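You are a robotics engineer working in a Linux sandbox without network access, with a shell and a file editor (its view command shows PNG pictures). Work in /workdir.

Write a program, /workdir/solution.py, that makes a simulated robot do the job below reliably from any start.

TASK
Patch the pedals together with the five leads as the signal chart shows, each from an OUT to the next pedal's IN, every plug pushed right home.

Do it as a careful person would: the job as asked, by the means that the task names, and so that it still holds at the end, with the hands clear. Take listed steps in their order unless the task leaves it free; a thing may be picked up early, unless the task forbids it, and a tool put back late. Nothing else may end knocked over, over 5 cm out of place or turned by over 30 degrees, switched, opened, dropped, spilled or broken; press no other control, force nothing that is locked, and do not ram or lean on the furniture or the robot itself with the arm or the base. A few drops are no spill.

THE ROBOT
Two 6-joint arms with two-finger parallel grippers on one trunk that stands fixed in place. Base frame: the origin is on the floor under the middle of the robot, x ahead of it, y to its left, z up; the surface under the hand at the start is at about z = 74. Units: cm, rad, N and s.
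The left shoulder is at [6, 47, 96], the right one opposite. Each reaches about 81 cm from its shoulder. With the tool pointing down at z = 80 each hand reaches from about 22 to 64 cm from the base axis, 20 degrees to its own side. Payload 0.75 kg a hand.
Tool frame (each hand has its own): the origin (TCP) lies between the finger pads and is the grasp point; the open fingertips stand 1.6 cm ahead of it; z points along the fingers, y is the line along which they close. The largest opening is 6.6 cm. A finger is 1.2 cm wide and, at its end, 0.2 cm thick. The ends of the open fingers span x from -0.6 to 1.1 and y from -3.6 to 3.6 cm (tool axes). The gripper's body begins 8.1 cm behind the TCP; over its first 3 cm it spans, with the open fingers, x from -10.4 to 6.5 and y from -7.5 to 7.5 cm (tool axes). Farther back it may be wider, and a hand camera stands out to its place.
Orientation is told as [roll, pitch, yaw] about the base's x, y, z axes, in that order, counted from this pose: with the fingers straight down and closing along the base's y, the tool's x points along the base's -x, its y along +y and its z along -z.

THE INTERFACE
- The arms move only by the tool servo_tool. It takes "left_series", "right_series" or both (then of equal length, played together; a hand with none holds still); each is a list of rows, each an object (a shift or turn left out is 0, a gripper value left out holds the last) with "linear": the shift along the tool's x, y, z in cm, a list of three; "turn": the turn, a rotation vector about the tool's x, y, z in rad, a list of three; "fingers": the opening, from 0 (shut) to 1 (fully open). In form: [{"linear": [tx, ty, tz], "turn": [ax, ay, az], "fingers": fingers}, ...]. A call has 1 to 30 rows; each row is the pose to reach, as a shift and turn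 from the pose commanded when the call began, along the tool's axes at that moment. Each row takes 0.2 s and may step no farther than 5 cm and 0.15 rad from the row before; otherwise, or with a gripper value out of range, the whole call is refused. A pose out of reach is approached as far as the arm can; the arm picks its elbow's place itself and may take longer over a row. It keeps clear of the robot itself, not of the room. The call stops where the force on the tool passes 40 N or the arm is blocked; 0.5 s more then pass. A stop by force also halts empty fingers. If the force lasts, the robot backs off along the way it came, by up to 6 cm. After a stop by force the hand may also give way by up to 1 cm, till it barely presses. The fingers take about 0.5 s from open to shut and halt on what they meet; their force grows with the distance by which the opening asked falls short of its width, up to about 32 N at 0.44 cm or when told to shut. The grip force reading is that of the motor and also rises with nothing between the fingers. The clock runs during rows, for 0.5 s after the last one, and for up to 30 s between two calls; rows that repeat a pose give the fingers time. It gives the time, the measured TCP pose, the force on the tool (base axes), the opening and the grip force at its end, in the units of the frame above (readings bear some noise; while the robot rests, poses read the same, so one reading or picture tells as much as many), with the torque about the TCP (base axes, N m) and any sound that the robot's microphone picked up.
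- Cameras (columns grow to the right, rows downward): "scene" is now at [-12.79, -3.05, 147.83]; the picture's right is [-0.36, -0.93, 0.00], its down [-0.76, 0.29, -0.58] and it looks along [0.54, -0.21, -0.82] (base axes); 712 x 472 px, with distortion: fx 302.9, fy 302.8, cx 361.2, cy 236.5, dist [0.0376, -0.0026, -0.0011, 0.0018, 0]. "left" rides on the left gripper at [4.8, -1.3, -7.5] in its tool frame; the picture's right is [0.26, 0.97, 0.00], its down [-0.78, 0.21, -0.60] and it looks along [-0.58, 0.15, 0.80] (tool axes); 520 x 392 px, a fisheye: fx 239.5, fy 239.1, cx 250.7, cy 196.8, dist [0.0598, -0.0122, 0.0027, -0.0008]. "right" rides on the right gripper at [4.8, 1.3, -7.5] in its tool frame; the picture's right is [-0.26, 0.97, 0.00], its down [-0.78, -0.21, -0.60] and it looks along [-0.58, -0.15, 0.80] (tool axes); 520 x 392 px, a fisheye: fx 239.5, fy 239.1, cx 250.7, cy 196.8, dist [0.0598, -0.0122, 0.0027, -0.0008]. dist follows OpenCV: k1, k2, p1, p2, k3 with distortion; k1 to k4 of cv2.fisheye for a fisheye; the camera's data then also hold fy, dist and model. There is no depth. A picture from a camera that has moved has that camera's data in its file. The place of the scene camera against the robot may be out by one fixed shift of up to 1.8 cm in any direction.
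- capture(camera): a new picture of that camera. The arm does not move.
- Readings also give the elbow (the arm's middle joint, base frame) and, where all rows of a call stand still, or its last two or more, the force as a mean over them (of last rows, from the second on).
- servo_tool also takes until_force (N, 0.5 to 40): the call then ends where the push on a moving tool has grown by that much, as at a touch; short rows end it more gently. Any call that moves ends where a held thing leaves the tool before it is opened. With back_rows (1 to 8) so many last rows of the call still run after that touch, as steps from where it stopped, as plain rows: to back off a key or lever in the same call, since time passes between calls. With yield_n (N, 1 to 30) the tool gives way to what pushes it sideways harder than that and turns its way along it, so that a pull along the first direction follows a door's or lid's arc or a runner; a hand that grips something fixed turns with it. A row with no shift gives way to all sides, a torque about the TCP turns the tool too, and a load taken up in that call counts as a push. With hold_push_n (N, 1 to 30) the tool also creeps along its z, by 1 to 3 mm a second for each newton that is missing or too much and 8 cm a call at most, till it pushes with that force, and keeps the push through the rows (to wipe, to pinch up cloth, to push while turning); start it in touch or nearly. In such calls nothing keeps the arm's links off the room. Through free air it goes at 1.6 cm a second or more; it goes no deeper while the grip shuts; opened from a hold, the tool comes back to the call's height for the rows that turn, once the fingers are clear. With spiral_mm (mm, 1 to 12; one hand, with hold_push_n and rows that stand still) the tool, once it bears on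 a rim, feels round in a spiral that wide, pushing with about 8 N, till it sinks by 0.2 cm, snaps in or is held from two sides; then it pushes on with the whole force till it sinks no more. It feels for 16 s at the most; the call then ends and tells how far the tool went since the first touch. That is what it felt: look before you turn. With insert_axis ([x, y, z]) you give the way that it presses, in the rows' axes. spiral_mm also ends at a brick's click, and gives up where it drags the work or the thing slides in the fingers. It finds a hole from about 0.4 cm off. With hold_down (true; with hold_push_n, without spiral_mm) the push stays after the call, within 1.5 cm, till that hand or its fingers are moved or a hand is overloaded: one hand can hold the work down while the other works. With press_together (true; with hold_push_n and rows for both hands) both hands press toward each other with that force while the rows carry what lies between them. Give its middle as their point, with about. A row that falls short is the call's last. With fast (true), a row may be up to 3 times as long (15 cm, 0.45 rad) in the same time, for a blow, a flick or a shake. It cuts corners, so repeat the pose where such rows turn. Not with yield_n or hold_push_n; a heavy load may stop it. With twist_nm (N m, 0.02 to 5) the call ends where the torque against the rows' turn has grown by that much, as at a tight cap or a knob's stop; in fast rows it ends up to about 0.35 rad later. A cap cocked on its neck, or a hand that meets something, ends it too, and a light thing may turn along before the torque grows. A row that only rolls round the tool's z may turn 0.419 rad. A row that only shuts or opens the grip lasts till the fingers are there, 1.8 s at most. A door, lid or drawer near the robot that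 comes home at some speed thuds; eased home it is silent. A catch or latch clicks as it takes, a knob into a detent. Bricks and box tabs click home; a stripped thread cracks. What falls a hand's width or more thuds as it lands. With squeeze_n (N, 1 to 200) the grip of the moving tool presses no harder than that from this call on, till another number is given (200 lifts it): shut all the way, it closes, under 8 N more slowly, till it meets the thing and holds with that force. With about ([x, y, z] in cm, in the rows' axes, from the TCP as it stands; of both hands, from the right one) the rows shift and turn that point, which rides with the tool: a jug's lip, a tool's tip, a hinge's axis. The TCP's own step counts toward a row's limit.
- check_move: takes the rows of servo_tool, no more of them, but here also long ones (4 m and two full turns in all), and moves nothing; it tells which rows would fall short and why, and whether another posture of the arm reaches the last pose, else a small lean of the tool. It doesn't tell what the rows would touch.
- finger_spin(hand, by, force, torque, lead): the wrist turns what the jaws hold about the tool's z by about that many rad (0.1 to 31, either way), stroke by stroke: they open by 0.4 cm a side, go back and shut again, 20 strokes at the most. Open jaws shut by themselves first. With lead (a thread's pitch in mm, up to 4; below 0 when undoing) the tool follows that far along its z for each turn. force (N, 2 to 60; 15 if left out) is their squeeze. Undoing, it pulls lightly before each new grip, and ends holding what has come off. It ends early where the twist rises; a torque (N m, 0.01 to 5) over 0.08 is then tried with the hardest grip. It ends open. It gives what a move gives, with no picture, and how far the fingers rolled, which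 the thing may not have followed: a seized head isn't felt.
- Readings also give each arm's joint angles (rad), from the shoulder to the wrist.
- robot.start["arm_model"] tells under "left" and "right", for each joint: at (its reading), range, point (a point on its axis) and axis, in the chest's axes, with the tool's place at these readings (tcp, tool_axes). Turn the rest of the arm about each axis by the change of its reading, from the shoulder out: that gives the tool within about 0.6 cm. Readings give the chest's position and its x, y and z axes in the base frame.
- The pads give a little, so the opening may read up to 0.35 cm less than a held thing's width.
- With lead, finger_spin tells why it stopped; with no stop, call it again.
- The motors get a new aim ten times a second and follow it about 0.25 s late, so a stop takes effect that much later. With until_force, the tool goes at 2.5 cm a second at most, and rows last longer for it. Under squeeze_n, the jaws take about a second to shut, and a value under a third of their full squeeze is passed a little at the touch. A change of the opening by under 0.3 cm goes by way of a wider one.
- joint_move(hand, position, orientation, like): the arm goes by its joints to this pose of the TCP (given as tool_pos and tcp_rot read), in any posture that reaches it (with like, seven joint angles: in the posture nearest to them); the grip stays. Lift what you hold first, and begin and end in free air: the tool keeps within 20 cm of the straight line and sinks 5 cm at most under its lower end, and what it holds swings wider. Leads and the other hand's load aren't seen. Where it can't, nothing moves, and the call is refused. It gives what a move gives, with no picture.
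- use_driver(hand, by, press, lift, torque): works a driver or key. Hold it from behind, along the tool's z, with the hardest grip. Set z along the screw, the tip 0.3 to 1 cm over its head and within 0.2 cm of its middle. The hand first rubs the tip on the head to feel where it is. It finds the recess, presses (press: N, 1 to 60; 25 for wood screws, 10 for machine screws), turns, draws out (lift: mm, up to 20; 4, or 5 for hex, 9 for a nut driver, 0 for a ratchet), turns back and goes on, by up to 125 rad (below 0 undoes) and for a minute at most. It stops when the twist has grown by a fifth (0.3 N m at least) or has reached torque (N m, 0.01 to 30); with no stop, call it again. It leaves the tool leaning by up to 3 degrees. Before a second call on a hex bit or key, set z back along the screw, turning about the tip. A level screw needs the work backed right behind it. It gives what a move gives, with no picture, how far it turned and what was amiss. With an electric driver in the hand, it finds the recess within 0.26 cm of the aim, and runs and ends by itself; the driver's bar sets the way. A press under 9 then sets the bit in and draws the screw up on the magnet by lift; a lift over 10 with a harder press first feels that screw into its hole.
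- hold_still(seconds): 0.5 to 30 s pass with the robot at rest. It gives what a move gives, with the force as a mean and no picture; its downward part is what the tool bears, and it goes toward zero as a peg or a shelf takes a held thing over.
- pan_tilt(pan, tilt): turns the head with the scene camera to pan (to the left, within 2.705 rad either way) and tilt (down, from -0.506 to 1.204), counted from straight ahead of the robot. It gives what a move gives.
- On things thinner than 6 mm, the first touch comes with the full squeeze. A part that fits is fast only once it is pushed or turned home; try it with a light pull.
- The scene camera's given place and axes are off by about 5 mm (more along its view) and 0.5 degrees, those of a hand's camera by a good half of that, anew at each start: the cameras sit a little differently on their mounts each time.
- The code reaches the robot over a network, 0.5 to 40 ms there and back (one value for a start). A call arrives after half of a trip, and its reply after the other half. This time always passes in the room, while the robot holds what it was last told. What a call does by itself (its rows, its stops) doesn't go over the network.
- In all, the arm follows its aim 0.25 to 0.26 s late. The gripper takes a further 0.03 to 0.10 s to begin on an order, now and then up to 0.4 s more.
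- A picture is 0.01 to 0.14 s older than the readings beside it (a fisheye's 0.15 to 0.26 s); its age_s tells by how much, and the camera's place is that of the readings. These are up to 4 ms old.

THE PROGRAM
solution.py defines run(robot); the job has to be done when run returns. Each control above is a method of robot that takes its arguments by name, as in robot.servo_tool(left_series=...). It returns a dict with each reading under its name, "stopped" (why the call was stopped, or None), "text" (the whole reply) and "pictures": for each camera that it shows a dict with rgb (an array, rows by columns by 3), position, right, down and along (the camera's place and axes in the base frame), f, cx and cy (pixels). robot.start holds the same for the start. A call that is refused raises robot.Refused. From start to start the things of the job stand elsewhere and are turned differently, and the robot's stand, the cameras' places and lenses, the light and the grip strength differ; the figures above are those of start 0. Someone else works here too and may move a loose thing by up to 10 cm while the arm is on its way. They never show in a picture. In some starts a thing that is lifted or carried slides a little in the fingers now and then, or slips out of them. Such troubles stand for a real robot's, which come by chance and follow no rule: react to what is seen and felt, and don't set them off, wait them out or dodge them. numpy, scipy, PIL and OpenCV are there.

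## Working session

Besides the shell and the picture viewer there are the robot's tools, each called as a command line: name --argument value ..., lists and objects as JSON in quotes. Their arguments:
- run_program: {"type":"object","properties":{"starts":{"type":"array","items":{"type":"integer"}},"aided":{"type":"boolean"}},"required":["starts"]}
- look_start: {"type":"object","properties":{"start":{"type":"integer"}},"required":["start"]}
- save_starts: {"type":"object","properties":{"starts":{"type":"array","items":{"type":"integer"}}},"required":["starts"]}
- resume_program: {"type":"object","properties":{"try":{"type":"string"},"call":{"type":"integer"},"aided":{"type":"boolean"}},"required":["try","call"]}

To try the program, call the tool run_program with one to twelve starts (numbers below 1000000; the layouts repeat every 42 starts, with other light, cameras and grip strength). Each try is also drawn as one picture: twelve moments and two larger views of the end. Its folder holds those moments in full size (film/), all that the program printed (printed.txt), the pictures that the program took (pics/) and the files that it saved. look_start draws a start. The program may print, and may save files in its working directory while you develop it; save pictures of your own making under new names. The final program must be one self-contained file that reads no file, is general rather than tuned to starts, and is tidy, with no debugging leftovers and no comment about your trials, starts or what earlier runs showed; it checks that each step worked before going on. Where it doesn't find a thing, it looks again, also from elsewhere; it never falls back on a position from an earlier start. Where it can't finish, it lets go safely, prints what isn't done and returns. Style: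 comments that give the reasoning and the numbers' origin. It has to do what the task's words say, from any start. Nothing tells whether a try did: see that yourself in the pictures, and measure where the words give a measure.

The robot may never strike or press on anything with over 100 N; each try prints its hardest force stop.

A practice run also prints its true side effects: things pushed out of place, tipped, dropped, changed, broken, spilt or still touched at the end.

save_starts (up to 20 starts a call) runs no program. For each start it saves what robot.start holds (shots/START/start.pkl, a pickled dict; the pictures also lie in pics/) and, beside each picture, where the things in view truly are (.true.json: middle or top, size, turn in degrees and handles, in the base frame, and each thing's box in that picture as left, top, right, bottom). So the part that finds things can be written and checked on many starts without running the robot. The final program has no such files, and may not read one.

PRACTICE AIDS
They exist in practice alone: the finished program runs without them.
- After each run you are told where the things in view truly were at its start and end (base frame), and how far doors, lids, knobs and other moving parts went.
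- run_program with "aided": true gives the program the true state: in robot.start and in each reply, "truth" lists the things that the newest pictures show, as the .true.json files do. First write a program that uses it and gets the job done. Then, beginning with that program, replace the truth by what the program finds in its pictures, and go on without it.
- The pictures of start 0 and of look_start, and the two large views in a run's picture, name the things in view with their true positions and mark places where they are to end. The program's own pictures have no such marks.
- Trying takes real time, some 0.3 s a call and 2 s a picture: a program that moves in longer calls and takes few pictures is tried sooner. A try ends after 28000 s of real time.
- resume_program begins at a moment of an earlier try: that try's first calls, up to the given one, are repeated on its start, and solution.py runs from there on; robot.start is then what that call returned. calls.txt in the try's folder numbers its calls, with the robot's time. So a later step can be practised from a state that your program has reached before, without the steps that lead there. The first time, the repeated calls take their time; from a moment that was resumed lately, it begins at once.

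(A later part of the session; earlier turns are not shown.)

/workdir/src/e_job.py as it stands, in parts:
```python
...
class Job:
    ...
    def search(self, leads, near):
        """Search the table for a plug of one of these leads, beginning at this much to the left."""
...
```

run_program --starts '[420,421,422,423,424,425,426,427,428,429,430,431]'

```text
start 420: the program ran to its end; ended at 824 s after 520 calls; force stops 0; side effects: none; picture: runs/036_start420/film.png
truly, at the start (base frame, cm): red patch lead middle [23.9, 21.6, 74.3]; red plug middle [35.6, 24.2, 74.6], turned -91.0 degrees; red plug middle [35.8, 18.9, 74.6], turned -89.0 degrees; yellow patch lead middle [20.6, 17.3, 74.5]; yellow plug middle [32.0, 13.3, 74.7], turned -120.0 degrees; yellow plug middle [29.3, 9.2, 74.6], turned -122.0 degrees; blue patch lead middle [21.8, -3.4, 74.3]; blue plug middle [33.2, 0.5, 74.6], turned -83.0 degrees; blue plug middle [33.8, -4.6, 74.6], turned -83.0 degrees; white patch lead middle [24.0, -15.9, 74.3]; white plug middle [35.2, -11.5, 74.6], turned -81.0 degrees; white plug middle [36.0, -16.7, 74.6], turned -81.0 degrees; green patch lead middle [23.9, -31.3, 74.3]; green plug middle [32.7, -23.0, 74.6], turned -59.0 degrees; green plug middle [35.4, -27.5, 74.6], turned -59.0 degrees; pedalboard middle [48.4, -2.1, 78.5], turned -90.0 degrees
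truly, at the end (base frame, cm): red patch lead middle [34.0, 6.5, 77.0]; red plug middle [41.9, 13.5, 78.6], turned -90.0 degrees; red plug middle [42.0, 0.7, 78.6], turned -93.0 degrees; yellow patch lead middle [31.2, 12.2, 76.3]; yellow plug middle [41.9, 19.1, 78.6], turned -89.0 degrees; yellow plug middle [41.9, 4.3, 78.6], turned -90.0 degrees; blue patch lead middle [30.9, 2.4, 76.9]; blue plug middle [41.9, 9.9, 78.6], turned -89.0 degrees; blue plug middle [42.0, -4.9, 78.6], turned -90.0 degrees; white patch lead middle [30.9, -16.0, 77.2]; white plug middle [42.0, -8.5, 78.6], turned -89.0 degrees; white plug middle [42.0, -23.3, 78.6], turned -90.0 degrees; green patch lead middle [30.8, -20.5, 76.9]; green plug middle [42.0, -14.1, 78.6], turned -90.0 degrees; green plug middle [42.0, -26.9, 78.6], turned -90.0 degrees; scrap tray middle [31.5, 80.3, 75.5], turned -90.0 degrees
All five leads are patched, and every plug was seen right home.

start 421: the program ran to its end; ended at 807 s after 504 calls; force stops 0; side effects: none; picture: runs/036_start421/film.png
truly, at the start (base frame, cm): red patch lead middle [20.5, 34.0, 74.3]; red plug middle [31.3, 39.6, 74.6], turned -75.0 degrees; red plug middle [32.6, 34.6, 74.6], turned -75.0 degrees; yellow patch lead middle [25.0, 24.5, 74.3]; yellow plug middle [37.1, 24.1, 74.6], turned -104.0 degrees; yellow plug middle [35.8, 19.1, 74.6], turned -104.0 degrees; blue patch lead middle [22.2, 3.2, 74.5]; blue plug middle [31.7, 10.6, 74.6], turned -64.0 degrees; blue plug middle [33.9, 5.9, 74.6], turned -64.0 degrees; white patch lead middle [19.9, 0.4, 74.4]; white plug middle [31.9, 0.9, 74.6], turned -98.0 degrees; white plug middle [31.1, -4.3, 74.6], turned -101.0 degrees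; green patch lead middle [24.8, -20.2, 74.3]; green plug middle [33.6, -11.9, 74.6], turned -59.0 degrees; green plug middle [36.3, -16.4, 74.6], turned -59.0 degrees; pedalboard middle [49.6, 11.5, 78.5], turned -92.0 degrees
truly, at the end (base frame, cm): red patch lead middle [32.5, 26.0, 77.1]; red plug middle [43.9, 32.9, 78.6], turned -92.0 degrees; red plug middle [43.4, 18.2, 78.6], turned -93.0 degrees; yellow patch lead middle [32.3, 16.8, 76.8]; yellow plug middle [43.6, 23.7, 78.6], turned -92.0 degrees; yellow plug middle [43.0, 9.0, 78.6], turned -93.0 degrees; blue patch lead middle [32.3, 21.4, 76.8]; blue plug middle [43.7, 27.3, 78.6], turned -92.0 degrees; blue plug middle [43.2, 14.6, 78.6], turned -93.0 degrees; white patch lead middle [31.5, -1.7, 77.4]; white plug middle [42.2, -9.4, 78.6], turned 87.0 degrees; white plug middle [42.8, 5.4, 78.6], turned 88.0 degrees; green patch lead middle [31.2, -6.1, 76.8]; green plug middle [42.6, -0.2, 78.6], turned -92.0 degrees; green plug middle [42.1, -13.0, 78.6], turned -93.0 degrees; valve holder middle [36.5, -75.4, 75.3], turned -90.0 degrees
All five leads are patched, and every plug was seen right home.

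start 422: the program ran to its end; ended at 794 s after 503 calls; force stops 2, the hardest at 40 N; side effects: none; picture: runs/036_start422/film.png
truly, at the start (base frame, cm): red patch lead middle [23.4, 32.1, 74.3]; red plug middle [35.3, 29.9, 74.6], turned -113.0 degrees; red plug middle [33.2, 25.1, 74.6], turned -113.0 degrees; yellow patch lead middle [24.4, 12.2, 74.3]; yellow plug middle [34.5, 18.8, 74.6], turned -69.0 degrees; yellow plug middle [36.4, 13.9, 74.6], turned -69.0 degrees; blue patch lead middle [28.1, 1.3, 74.4]; blue plug middle [38.9, 7.0, 74.6], turned -74.0 degrees; blue plug middle [40.1, 2.0, 74.6], turned -74.0 degrees; white patch lead middle [33.2, -3.5, 74.5]; white plug middle [44.1, -8.3, 74.6], turned -125.0 degrees; white plug middle [42.0, -11.5, 74.6], turned -120.0 degrees; green patch lead middle [32.6, -27.3, 74.3]; green plug middle [44.6, -26.0, 74.6], turned -96.0 degrees; green plug middle [44.0, -31.2, 74.6], turned -96.0 degrees; pedalboard middle [57.2, 0.3, 78.5], turned -91.0 degrees
truly, at the end (base frame, cm): red patch lead middle [39.9, 14.2, 77.1]; red plug middle [51.1, 21.5, 78.6], turned -90.0 degrees; red plug middle [50.9, 6.8, 78.6], turned -91.0 degrees; yellow patch lead middle [39.6, 9.7, 77.1]; yellow plug middle [51.0, 16.0, 78.6], turned -91.0 degrees; yellow plug middle [50.8, 3.2, 78.6], turned -91.0 degrees; blue patch lead middle [39.9, 5.2, 76.5]; blue plug middle [51.0, 12.4, 78.6], turned -91.0 degrees; blue plug middle [50.7, -2.4, 78.6], turned -91.0 degrees; white patch lead middle [39.7, -13.0, 76.5]; white plug middle [50.6, -6.0, 78.6], turned -91.0 degrees; white plug middle [50.4, -20.8, 78.6], turned -91.0 degrees; green patch lead middle [39.1, -17.8, 77.1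]; green plug middle [50.5, -11.6, 78.6], turned -91.0 degrees; green plug middle [50.3, -24.4, 78.6], turned -91.0 degrees
All five leads are patched, and every plug was seen right home.

start 423: the program ran to its end; ended at 791 s after 516 calls; force stops 0; side effects: none; picture: runs/036_start423/film.png
truly, at the start (base frame, cm): red patch lead middle [19.0, 38.3, 74.3]; red plug middle [30.5, 34.7, 74.6], turned -120.0 degrees; red plug middle [27.9, 30.2, 74.6], turned -120.0 degrees; yellow patch lead middle [20.5, 19.3, 74.3]; yellow plug middle [32.5, 20.7, 74.6], turned -96.0 degrees; yellow plug middle [31.9, 15.5, 74.6], turned -96.0 degrees; blue patch lead middle [22.9, 10.1, 74.3]; blue plug middle [35.0, 10.0, 74.6], turned -103.0 degrees; blue plug middle [33.9, 4.9, 74.6], turned -103.0 degrees; white patch lead middle [22.2, -10.5, 74.5]; white plug middle [31.3, -2.6, 74.6], turned -60.0 degrees; white plug middle [33.8, -7.0, 74.6], turned -62.0 degrees; green patch lead middle [24.1, -16.4, 74.3]; green plug middle [36.1, -16.6, 74.6], turned -101.0 degrees; green plug middle [34.9, -21.7, 74.6], turned -103.0 degrees; pedalboard middle [48.6, 12.6, 78.5], turned -90.0 degrees
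truly, at the end (base frame, cm): red patch lead middle [31.0, 26.3, 77.1]; red plug middle [42.1, 33.8, 78.6], turned -89.0 degrees; red plug middle [42.2, 19.0, 78.6], turned -90.0 degrees; yellow patch lead middle [30.9, 21.9, 76.8]; yellow plug middle [42.1, 28.2, 78.6], turned -90.0 degrees; yellow plug middle [42.2, 15.4, 78.6], turned -90.0 degrees; blue patch lead middle [31.0, 17.3, 77.2]; blue plug middle [42.1, 24.6, 78.6], turned -89.0 degrees; blue plug middle [42.2, 9.8, 78.6], turned -90.0 degrees; white patch lead middle [31.1, -6.0, 76.5]; white plug middle [42.2, 0.6, 78.6], turned -90.0 degrees; white plug middle [42.2, -12.2, 78.6], turned -90.0 degrees; green patch lead middle [31.2, -1.3, 76.8]; green plug middle [42.2, 6.2, 78.6], turned -90.0 degrees; green plug middle [42.2, -8.6, 78.6], turned -90.0 degrees; valve holder middle [36.5, -75.4, 75.3], turned -90.0 degrees
All five leads are patched, and every plug was seen right home.

start 424: the program ran to its end; ended at 867 s after 549 calls; force stops 5, the hardest at 40 N; side effects: none; picture: runs/036_start424/film.png
truly, at the start (base frame, cm): red patch lead middle [25.2, 16.1, 74.3]; red plug middle [36.4, 20.6, 74.6], turned -80.0 degrees; red plug middle [37.3, 15.5, 74.6], turned -80.0 degrees; yellow patch lead middle [21.7, 7.9, 74.3]; yellow plug middle [33.2, 11.6, 74.6], turned -85.0 degrees; yellow plug middle [33.6, 6.4, 74.6], turned -85.0 degrees; blue patch lead middle [23.4, -9.4, 74.4]; blue plug middle [33.1, -3.6, 74.6], turned -78.0 degrees; blue plug middle [36.0, -8.1, 74.6], turned -73.0 degrees; white patch lead middle [22.1, -12.7, 74.5]; white plug middle [33.5, -16.2, 74.7], turned -120.0 degrees; white plug middle [31.4, -20.3, 74.6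], turned -118.0 degrees; green patch lead middle [33.5, -41.9, 74.3]; green plug middle [42.8, -34.3, 74.6], turned -63.0 degrees; green plug middle [45.2, -38.9, 74.6], turned -63.0 degrees; pedalboard middle [50.9, -1.3, 78.5], turned -91.0 degrees
truly, at the end (base frame, cm): red patch lead middle [33.4, 8.0, 76.9]; red plug middle [44.7, 14.3, 78.6], turned -90.0 degrees; red plug middle [44.6, 1.5, 78.6], turned -91.0 degrees; yellow patch lead middle [33.7, 3.5, 76.7]; yellow plug middle [44.7, 10.7, 78.6], turned -90.0 degrees; yellow plug middle [44.6, -4.0, 78.6], turned -91.0 degrees; blue patch lead middle [33.5, 12.5, 77.0]; blue plug middle [44.7, 19.9, 78.6], turned -90.0 degrees; blue plug middle [44.6, 5.1, 78.6], turned -90.0 degrees; white patch lead middle [33.7, -15.1, 76.5]; white plug middle [44.5, -7.7, 78.6], turned -90.0 degrees; white plug middle [44.4, -22.4, 78.6], turned -91.0 degrees; green patch lead middle [33.2, -19.5, 77.1]; green plug middle [44.5, -13.3, 78.6], turned -90.0 degrees; green plug middle [44.4, -26.1, 78.6], turned -91.0 degrees; scrap tray middle [31.5, 75.3, 75.5], turned -90.0 degrees
All five leads are patched, and every plug was seen right home.

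start 425: the program ran to its end; ended at 876 s after 560 calls; force stops 1, the hardest at 40 N; side effects: none; picture: runs/036_start425/film.png
truly, at the start (base frame, cm): red patch lead middle [33.7, 42.5, 74.3]; red plug middle [45.5, 39.6, 74.6], turned -116.0 degrees; red plug middle [43.2, 35.0, 74.6], turned -116.0 degrees; yellow patch lead middle [27.6, 16.2, 74.3]; yellow plug middle [39.0, 20.2, 74.6], turned -83.0 degrees; yellow plug middle [39.6, 15.0, 74.6], turned -83.0 degrees; blue patch lead middle [34.8, 9.1, 74.3]; blue plug middle [46.8, 7.6, 74.6], turned -110.0 degrees; blue plug middle [45.1, 2.7, 74.6], turned -110.0 degrees; white patch lead middle [34.0, -9.9, 74.3]; white plug middle [45.4, -6.0, 74.6], turned -83.0 degrees; white plug middle [46.1, -11.2, 74.6], turned -83.0 degrees; green patch lead middle [32.0, -20.6, 74.3]; green plug middle [43.2, -16.3, 74.6], turned -81.0 degrees; green plug middle [44.0, -21.4, 74.6], turned -81.0 degrees; pedalboard middle [59.7, 6.8, 78.5], turned -89.0 degrees
truly, at the end (base frame, cm): red patch lead middle [41.7, 20.0, 77.2]; red plug middle [52.7, 27.8, 78.6], turned -88.0 degrees; red plug middle [53.1, 13.0, 78.6], turned -89.0 degrees; yellow patch lead middle [42.0, 16.0, 76.3]; yellow plug middle [52.8, 22.2, 78.6], turned -88.0 degrees; yellow plug middle [53.1, 9.4, 78.6], turned -89.0 degrees; blue patch lead middle [42.0, 10.9, 77.0]; blue plug middle [52.9, 18.6, 78.6], turned -88.0 degrees; blue plug middle [53.3, 3.8, 78.6], turned -89.0 degrees; white patch lead middle [42.6, -7.6, 76.9]; white plug middle [53.4, 0.2, 78.6], turned -88.0 degrees; white plug middle [53.8, -14.6, 78.6], turned -89.0 degrees; green patch lead middle [42.4, -12.0, 77.2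]; green plug middle [53.5, -5.4, 78.6], turned -88.0 degrees; green plug middle [53.9, -18.2, 78.6], turned -89.0 degrees; valve holder middle [46.5, -75.4, 75.3], turned -90.0 degrees
All five leads are patched, and every plug was seen right home.

start 426: the program ran to its end; ended at 820 s after 526 calls; force stops 7, the hardest at 40 N; side effects: none; picture: runs/036_start426/film.png
truly, at the start (base frame, cm): red patch lead middle [23.9, 45.0, 74.3]; red plug middle [35.6, 42.0, 74.6], turned -117.0 degrees; red plug middle [33.2, 37.3, 74.6], turned -117.0 degrees; yellow patch lead middle [23.6, 28.7, 74.3]; yellow plug middle [35.6, 27.7, 74.6], turned -107.0 degrees; yellow plug middle [34.1, 22.7, 74.6], turned -107.0 degrees; blue patch lead middle [30.4, 13.1, 74.3]; blue plug middle [42.1, 16.3, 74.6], turned -87.0 degrees; blue plug middle [42.4, 11.1, 74.6], turned -87.0 degrees; white patch lead middle [27.3, -2.3, 74.5]; white plug middle [36.8, 5.1, 74.6], turned -64.0 degrees; white plug middle [39.1, 0.4, 74.6], turned -64.0 degrees; green patch lead middle [22.8, -5.2, 74.4]; green plug middle [34.3, -8.5, 74.6], turned -118.0 degrees; green plug middle [31.9, -13.3, 74.6], turned -118.0 degrees; pedalboard middle [54.3, 11.7, 78.5], turned -91.0 degrees
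truly, at the end (base frame, cm): red patch lead middle [38.0, 25.0, 77.2]; red plug middle [49.1, 32.6, 78.6], turned -89.0 degrees; red plug middle [49.2, 17.8, 78.6], turned -90.0 degrees; yellow patch lead middle [37.9, 20.5, 77.0]; yellow plug middle [49.1, 27.0, 78.6], turned -89.0 degrees; yellow plug middle [49.2, 14.2, 78.6], turned -90.0 degrees; blue patch lead middle [38.2, 16.0, 76.9]; blue plug middle [49.2, 23.4, 78.6], turned -89.0 degrees; blue plug middle [49.3, 8.6, 78.6], turned -90.0 degrees; white patch lead middle [38.4, -7.1, 76.4]; white plug middle [49.4, -0.6, 78.6], turned -89.0 degrees; white plug middle [49.5, -13.4, 78.6], turned -90.0 degrees; green patch lead middle [38.5, -2.6, 76.6]; green plug middle [49.3, 5.0, 78.6], turned -89.0 degrees; green plug middle [49.4, -9.8, 78.6], turned -90.0 degrees; valve holder middle [41.5, -70.4, 75.3], turned -90.0 degrees
All five leads are patched, and every plug was seen right home.

start 427: the program ran to its end; ended at 776 s after 503 calls; force stops 0; side effects: none; picture: runs/036_start427/film.png
truly, at the start (base frame, cm): red patch lead middle [22.8, 26.5, 74.3]; red plug middle [32.0, 34.3, 74.6], turned -62.0 degrees; red plug middle [34.4, 29.7, 74.6], turned -62.0 degrees; yellow patch lead middle [21.9, 18.5, 74.3]; yellow plug middle [33.0, 23.1, 74.6], turned -80.0 degrees; yellow plug middle [33.9, 18.0, 74.6], turned -80.0 degrees; blue patch lead middle [23.8, 4.2, 74.4]; blue plug middle [33.1, 12.0, 74.6], turned -62.0 degrees; blue plug middle [35.5, 7.3, 74.6], turned -63.0 degrees; white patch lead middle [19.6, 3.5, 74.6]; white plug middle [31.4, 0.1, 74.7], turned -115.0 degrees; white plug middle [28.4, -4.3, 74.7], turned -118.0 degrees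; green patch lead middle [19.6, -18.0, 74.3]; green plug middle [31.5, -15.7, 74.6], turned -91.0 degrees; green plug middle [31.3, -20.9, 74.6], turned -91.0 degrees; pedalboard middle [48.7, 9.4, 78.5], turned -91.0 degrees
truly, at the end (base frame, cm): red patch lead middle [31.2, 23.3, 77.9]; red plug middle [42.5, 30.7, 78.6], turned -90.0 degrees; red plug middle [42.3, 15.9, 78.6], turned -91.0 degrees; yellow patch lead middle [31.1, 18.9, 77.1]; yellow plug middle [42.4, 25.1, 78.6], turned -91.0 degrees; yellow plug middle [42.3, 12.3, 78.6], turned -91.0 degrees; blue patch lead middle [31.5, 14.5, 77.1]; blue plug middle [42.3, 21.5, 78.6], turned 90.0 degrees; blue plug middle [42.2, 6.8, 78.6], turned -70.0 degrees; white patch lead middle [31.1, -4.7, 77.0]; white plug middle [42.1, 3.1, 78.6], turned -91.0 degrees; white plug middle [41.9, -11.7, 78.6], turned -91.0 degrees; green patch lead middle [30.6, -8.6, 77.2]; green plug middle [42.0, -2.5, 78.6], turned -91.0 degrees; green plug middle [41.8, -15.2, 78.6], turned -91.0 degrees; valve holder middle [36.5, -75.4, 75.3], turned -90.0 degrees
All five leads are patched, and every plug was seen right home.

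start 428: the program ran to its end; ended at 781 s after 505 calls; force stops 6, the hardest at 40 N; side effects: none; picture: runs/036_start428/film.png
truly, at the start (base frame, cm): red patch lead middle [47.6, 38.7, 74.3]; red plug middle [58.3, 44.3, 74.6], turned -75.0 degrees; red plug middle [59.6, 39.3, 74.6], turned -75.0 degrees; yellow patch lead middle [35.5, 25.6, 74.3]; yellow plug middle [47.3, 23.1, 74.6], turned -114.0 degrees; yellow plug middle [45.1, 18.4, 74.6], turned -114.0 degrees; blue patch lead middle [31.4, 12.2, 74.3]; blue plug middle [43.4, 10.6, 74.6], turned -110.0 degrees; blue plug middle [41.6, 5.7, 74.6], turned -110.0 degrees; white patch lead middle [35.5, -11.7, 74.3]; white plug middle [46.2, -6.1, 74.6], turned -75.0 degrees; white plug middle [47.6, -11.1, 74.6], turned -74.0 degrees; green patch lead middle [33.0, -26.7, 74.3]; green plug middle [42.0, -18.7, 74.6], turned -61.0 degrees; green plug middle [44.6, -23.3, 74.6], turned -60.0 degrees; pedalboard middle [60.1, 4.3, 78.5], turned -88.0 degrees
truly, at the end (base frame, cm): red patch lead middle [43.1, 12.9, 77.7]; red plug middle [53.5, 6.9, 78.6], turned -88.0 degrees; red plug middle [53.1, 19.7, 78.6], turned -87.0 degrees; yellow patch lead middle [42.2, 17.4, 76.8]; yellow plug middle [52.9, 25.3, 78.6], turned -88.0 degrees; yellow plug middle [53.4, 10.5, 78.6], turned -88.0 degrees; blue patch lead middle [42.5, 8.2, 76.7]; blue plug middle [53.2, 16.1, 78.6], turned -88.0 degrees; blue plug middle [53.7, 1.3, 78.6], turned -89.0 degrees; white patch lead middle [43.0, -10.0, 77.1]; white plug middle [53.8, -2.3, 78.6], turned -88.0 degrees; white plug middle [54.4, -17.1, 78.6], turned -88.0 degrees; green patch lead middle [43.0, -14.6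, 77.1]; green plug middle [54.0, -7.9, 78.6], turned -88.0 degrees; green plug middle [54.5, -20.7, 78.6], turned -88.0 degrees; valve holder middle [46.5, -75.4, 75.3], turned -90.0 degrees
All five leads are patched, and every plug was seen right home.

start 429: the program ran to its end; ended at 749 s after 492 calls; force stops 3, the hardest at 40 N; side effects: none; picture: runs/036_start429/film.png
truly, at the start (base frame, cm): red patch lead middle [31.8, 25.3, 74.3]; red plug middle [43.2, 29.4, 74.6], turned -83.0 degrees; red plug middle [43.9, 24.3, 74.6], turned -83.0 degrees; yellow patch lead middle [28.4, 5.2, 74.3]; yellow plug middle [40.5, 5.5, 74.6], turned -101.0 degrees; yellow plug middle [39.5, 0.4, 74.6], turned -101.0 degrees; blue patch lead middle [27.7, -7.1, 74.3]; blue plug middle [39.6, -4.7, 74.6], turned -91.0 degrees; blue plug middle [39.5, -9.9, 74.6], turned -91.0 degrees; white patch lead middle [30.7, -28.2, 74.3]; white plug middle [39.8, -20.4, 74.6], turned -62.0 degrees; white plug middle [42.3, -24.9, 74.6], turned -62.0 degrees; green patch lead middle [31.0, -39.0, 74.3]; green plug middle [42.5, -35.3, 74.6], turned -84.0 degrees; green plug middle [43.0, -40.5, 74.6], turned -84.0 degrees; pedalboard middle [56.7, -8.9, 78.5], turned -91.0 degrees
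truly, at the end (base frame, cm): red patch lead middle [40.3, 0.7, 77.4]; red plug middle [50.3, -6.0, 78.6], turned -91.0 degrees; red plug middle [50.6, 6.8, 78.6], turned -91.0 degrees; yellow patch lead middle [39.6, 5.3, 76.6]; yellow plug middle [50.7, 12.4, 78.6], turned -91.0 degrees; yellow plug middle [50.4, -2.4, 78.6], turned -92.0 degrees; blue patch lead middle [39.3, -4.3, 77.0]; blue plug middle [50.5, 3.2, 78.6], turned -91.0 degrees; blue plug middle [50.2, -11.6, 78.6], turned -91.0 degrees; white patch lead middle [38.9, -22.4, 77.0]; white plug middle [50.1, -15.2, 78.6], turned -91.0 degrees; white plug middle [49.8, -30.0, 78.6], turned -92.0 degrees; green patch lead middle [38.6, -27.0, 77.2]; green plug middle [50.0, -20.8, 78.6], turned -91.0 degrees; green plug middle [49.7, -33.6, 78.6], turned -91.0 degrees; scrap tray middle [36.5, 75.3, 75.5], turned -90.0 degrees
All five leads are patched, and every plug was seen right home.

start 430: the program ran to its end; ended at 746 s after 488 calls; force stops 2, the hardest at 40 N; side effects: none; picture: runs/036_start430/film.png
truly, at the start (base frame, cm): red patch lead middle [30.3, 27.4, 74.3]; red plug middle [40.7, 33.6, 74.6], turned -72.0 degrees; red plug middle [42.4, 28.7, 74.6], turned -72.0 degrees; yellow patch lead middle [30.0, 13.5, 74.3]; yellow plug middle [41.9, 15.6, 74.6], turned -93.0 degrees; yellow plug middle [41.7, 10.4, 74.6], turned -93.0 degrees; blue patch lead middle [28.7, -2.1, 74.3]; blue plug middle [40.0, 2.5, 74.6], turned -80.0 degrees; blue plug middle [40.8, -2.7, 74.6], turned -80.0 degrees; white patch lead middle [30.6, -13.4, 74.3]; white plug middle [42.2, -10.0, 74.6], turned -86.0 degrees; white plug middle [42.5, -15.2,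 74.6], turned -86.0 degrees; green patch lead middle [30.9, -25.7, 74.3]; green plug middle [42.7, -23.4, 74.6], turned -91.0 degrees; green plug middle [42.6, -28.6, 74.6], turned -91.0 degrees; pedalboard middle [56.8, 1.0, 78.5], turned -91.0 degrees
truly, at the end (base frame, cm): red patch lead middle [39.5, 15.2, 77.4]; red plug middle [50.9, 22.4, 78.6], turned -91.0 degrees; red plug middle [50.5, 7.6, 78.6], turned -92.0 degrees; yellow patch lead middle [39.3, 10.6, 76.9]; yellow plug middle [50.7, 16.8, 78.6], turned -91.0 degrees; yellow plug middle [50.4, 4.0, 78.6], turned -92.0 degrees; blue patch lead middle [39.3, 6.2, 77.3]; blue plug middle [50.6, 13.2, 78.6], turned -91.0 degrees; blue plug middle [50.3, -1.6, 78.6], turned -92.0 degrees; white patch lead middle [38.9, -12.3, 77.2]; white plug middle [50.2, -5.2, 78.6], turned -91.0 degrees; white plug middle [49.8, -20.0, 78.6], turned -92.0 degrees; green patch lead middle [38.7, -16.7, 77.2]; green plug middle [50.1, -10.8, 78.6], turned -91.0 degrees; green plug middle [49.7, -23.6, 78.6], turned -92.0 degrees
All five leads are patched, and every plug was seen right home.

start 431: the program ran to its end; ended at 837 s after 542 calls; force stops 4, the hardest at 40 N; side effects: none; picture: runs/036_start431/film.png
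truly, at the start (base frame, cm): red patch lead middle [19.0, 45.3, 74.3]; red plug middle [30.7, 42.3, 74.6], turned -117.0 degrees; red plug middle [28.4, 37.6, 74.6], turned -117.0 degrees; yellow patch lead middle [18.5, 25.8, 74.3]; yellow plug middle [30.3, 28.0, 74.6], turned -92.0 degrees; yellow plug middle [30.2, 22.8, 74.6], turned -92.0 degrees; blue patch lead middle [23.4, 10.3, 74.3]; blue plug middle [34.5, 15.0, 74.6], turned -80.0 degrees; blue plug middle [35.6, 10.0, 74.6], turned -78.0 degrees; white patch lead middle [21.0, 7.9, 74.5]; white plug middle [32.4, 3.6, 74.6], turned -124.0 degrees; white plug middle [29.1, -1.0, 74.6], turned -122.0 degrees; green patch lead middle [22.7, -7.7, 74.3]; green plug middle [34.0, -12.0, 74.6], turned -123.0 degrees; green plug middle [31.1, -16.4, 74.6], turned -123.0 degrees; pedalboard middle [51.3, 17.8, 78.5], turned -93.0 degrees
truly, at the end (base frame, cm): red patch lead middle [37.3, 32.6, 77.1]; red plug middle [48.9, 39.2, 78.6], turned -94.0 degrees; red plug middle [47.8, 24.4, 78.6], turned -94.0 degrees; yellow patch lead middle [36.9, 28.1, 76.6]; yellow plug middle [48.5, 33.6, 78.6], turned -94.0 degrees; yellow plug middle [47.5, 20.8, 78.6], turned -94.0 degrees; blue patch lead middle [36.7, 23.5, 76.8]; blue plug middle [48.2, 30.0, 78.6], turned -94.0 degrees; blue plug middle [47.1, 15.3, 78.6], turned -94.0 degrees; white patch lead middle [35.5, 5.1, 76.5]; white plug middle [46.9, 11.6, 78.6], turned -94.0 degrees; white plug middle [45.8, -3.1, 78.6], turned -94.0 degrees; green patch lead middle [34.7, 0.5, 77.2]; green plug middle [46.5, 6.1, 78.6], turned -94.0 degrees; green plug middle [45.5, -6.7, 78.6], turned -94.0 degrees; valve holder middle [36.5, -70.4, 75.3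], turned -90.0 degrees
All five leads are patched, and every plug was seen right home.
```

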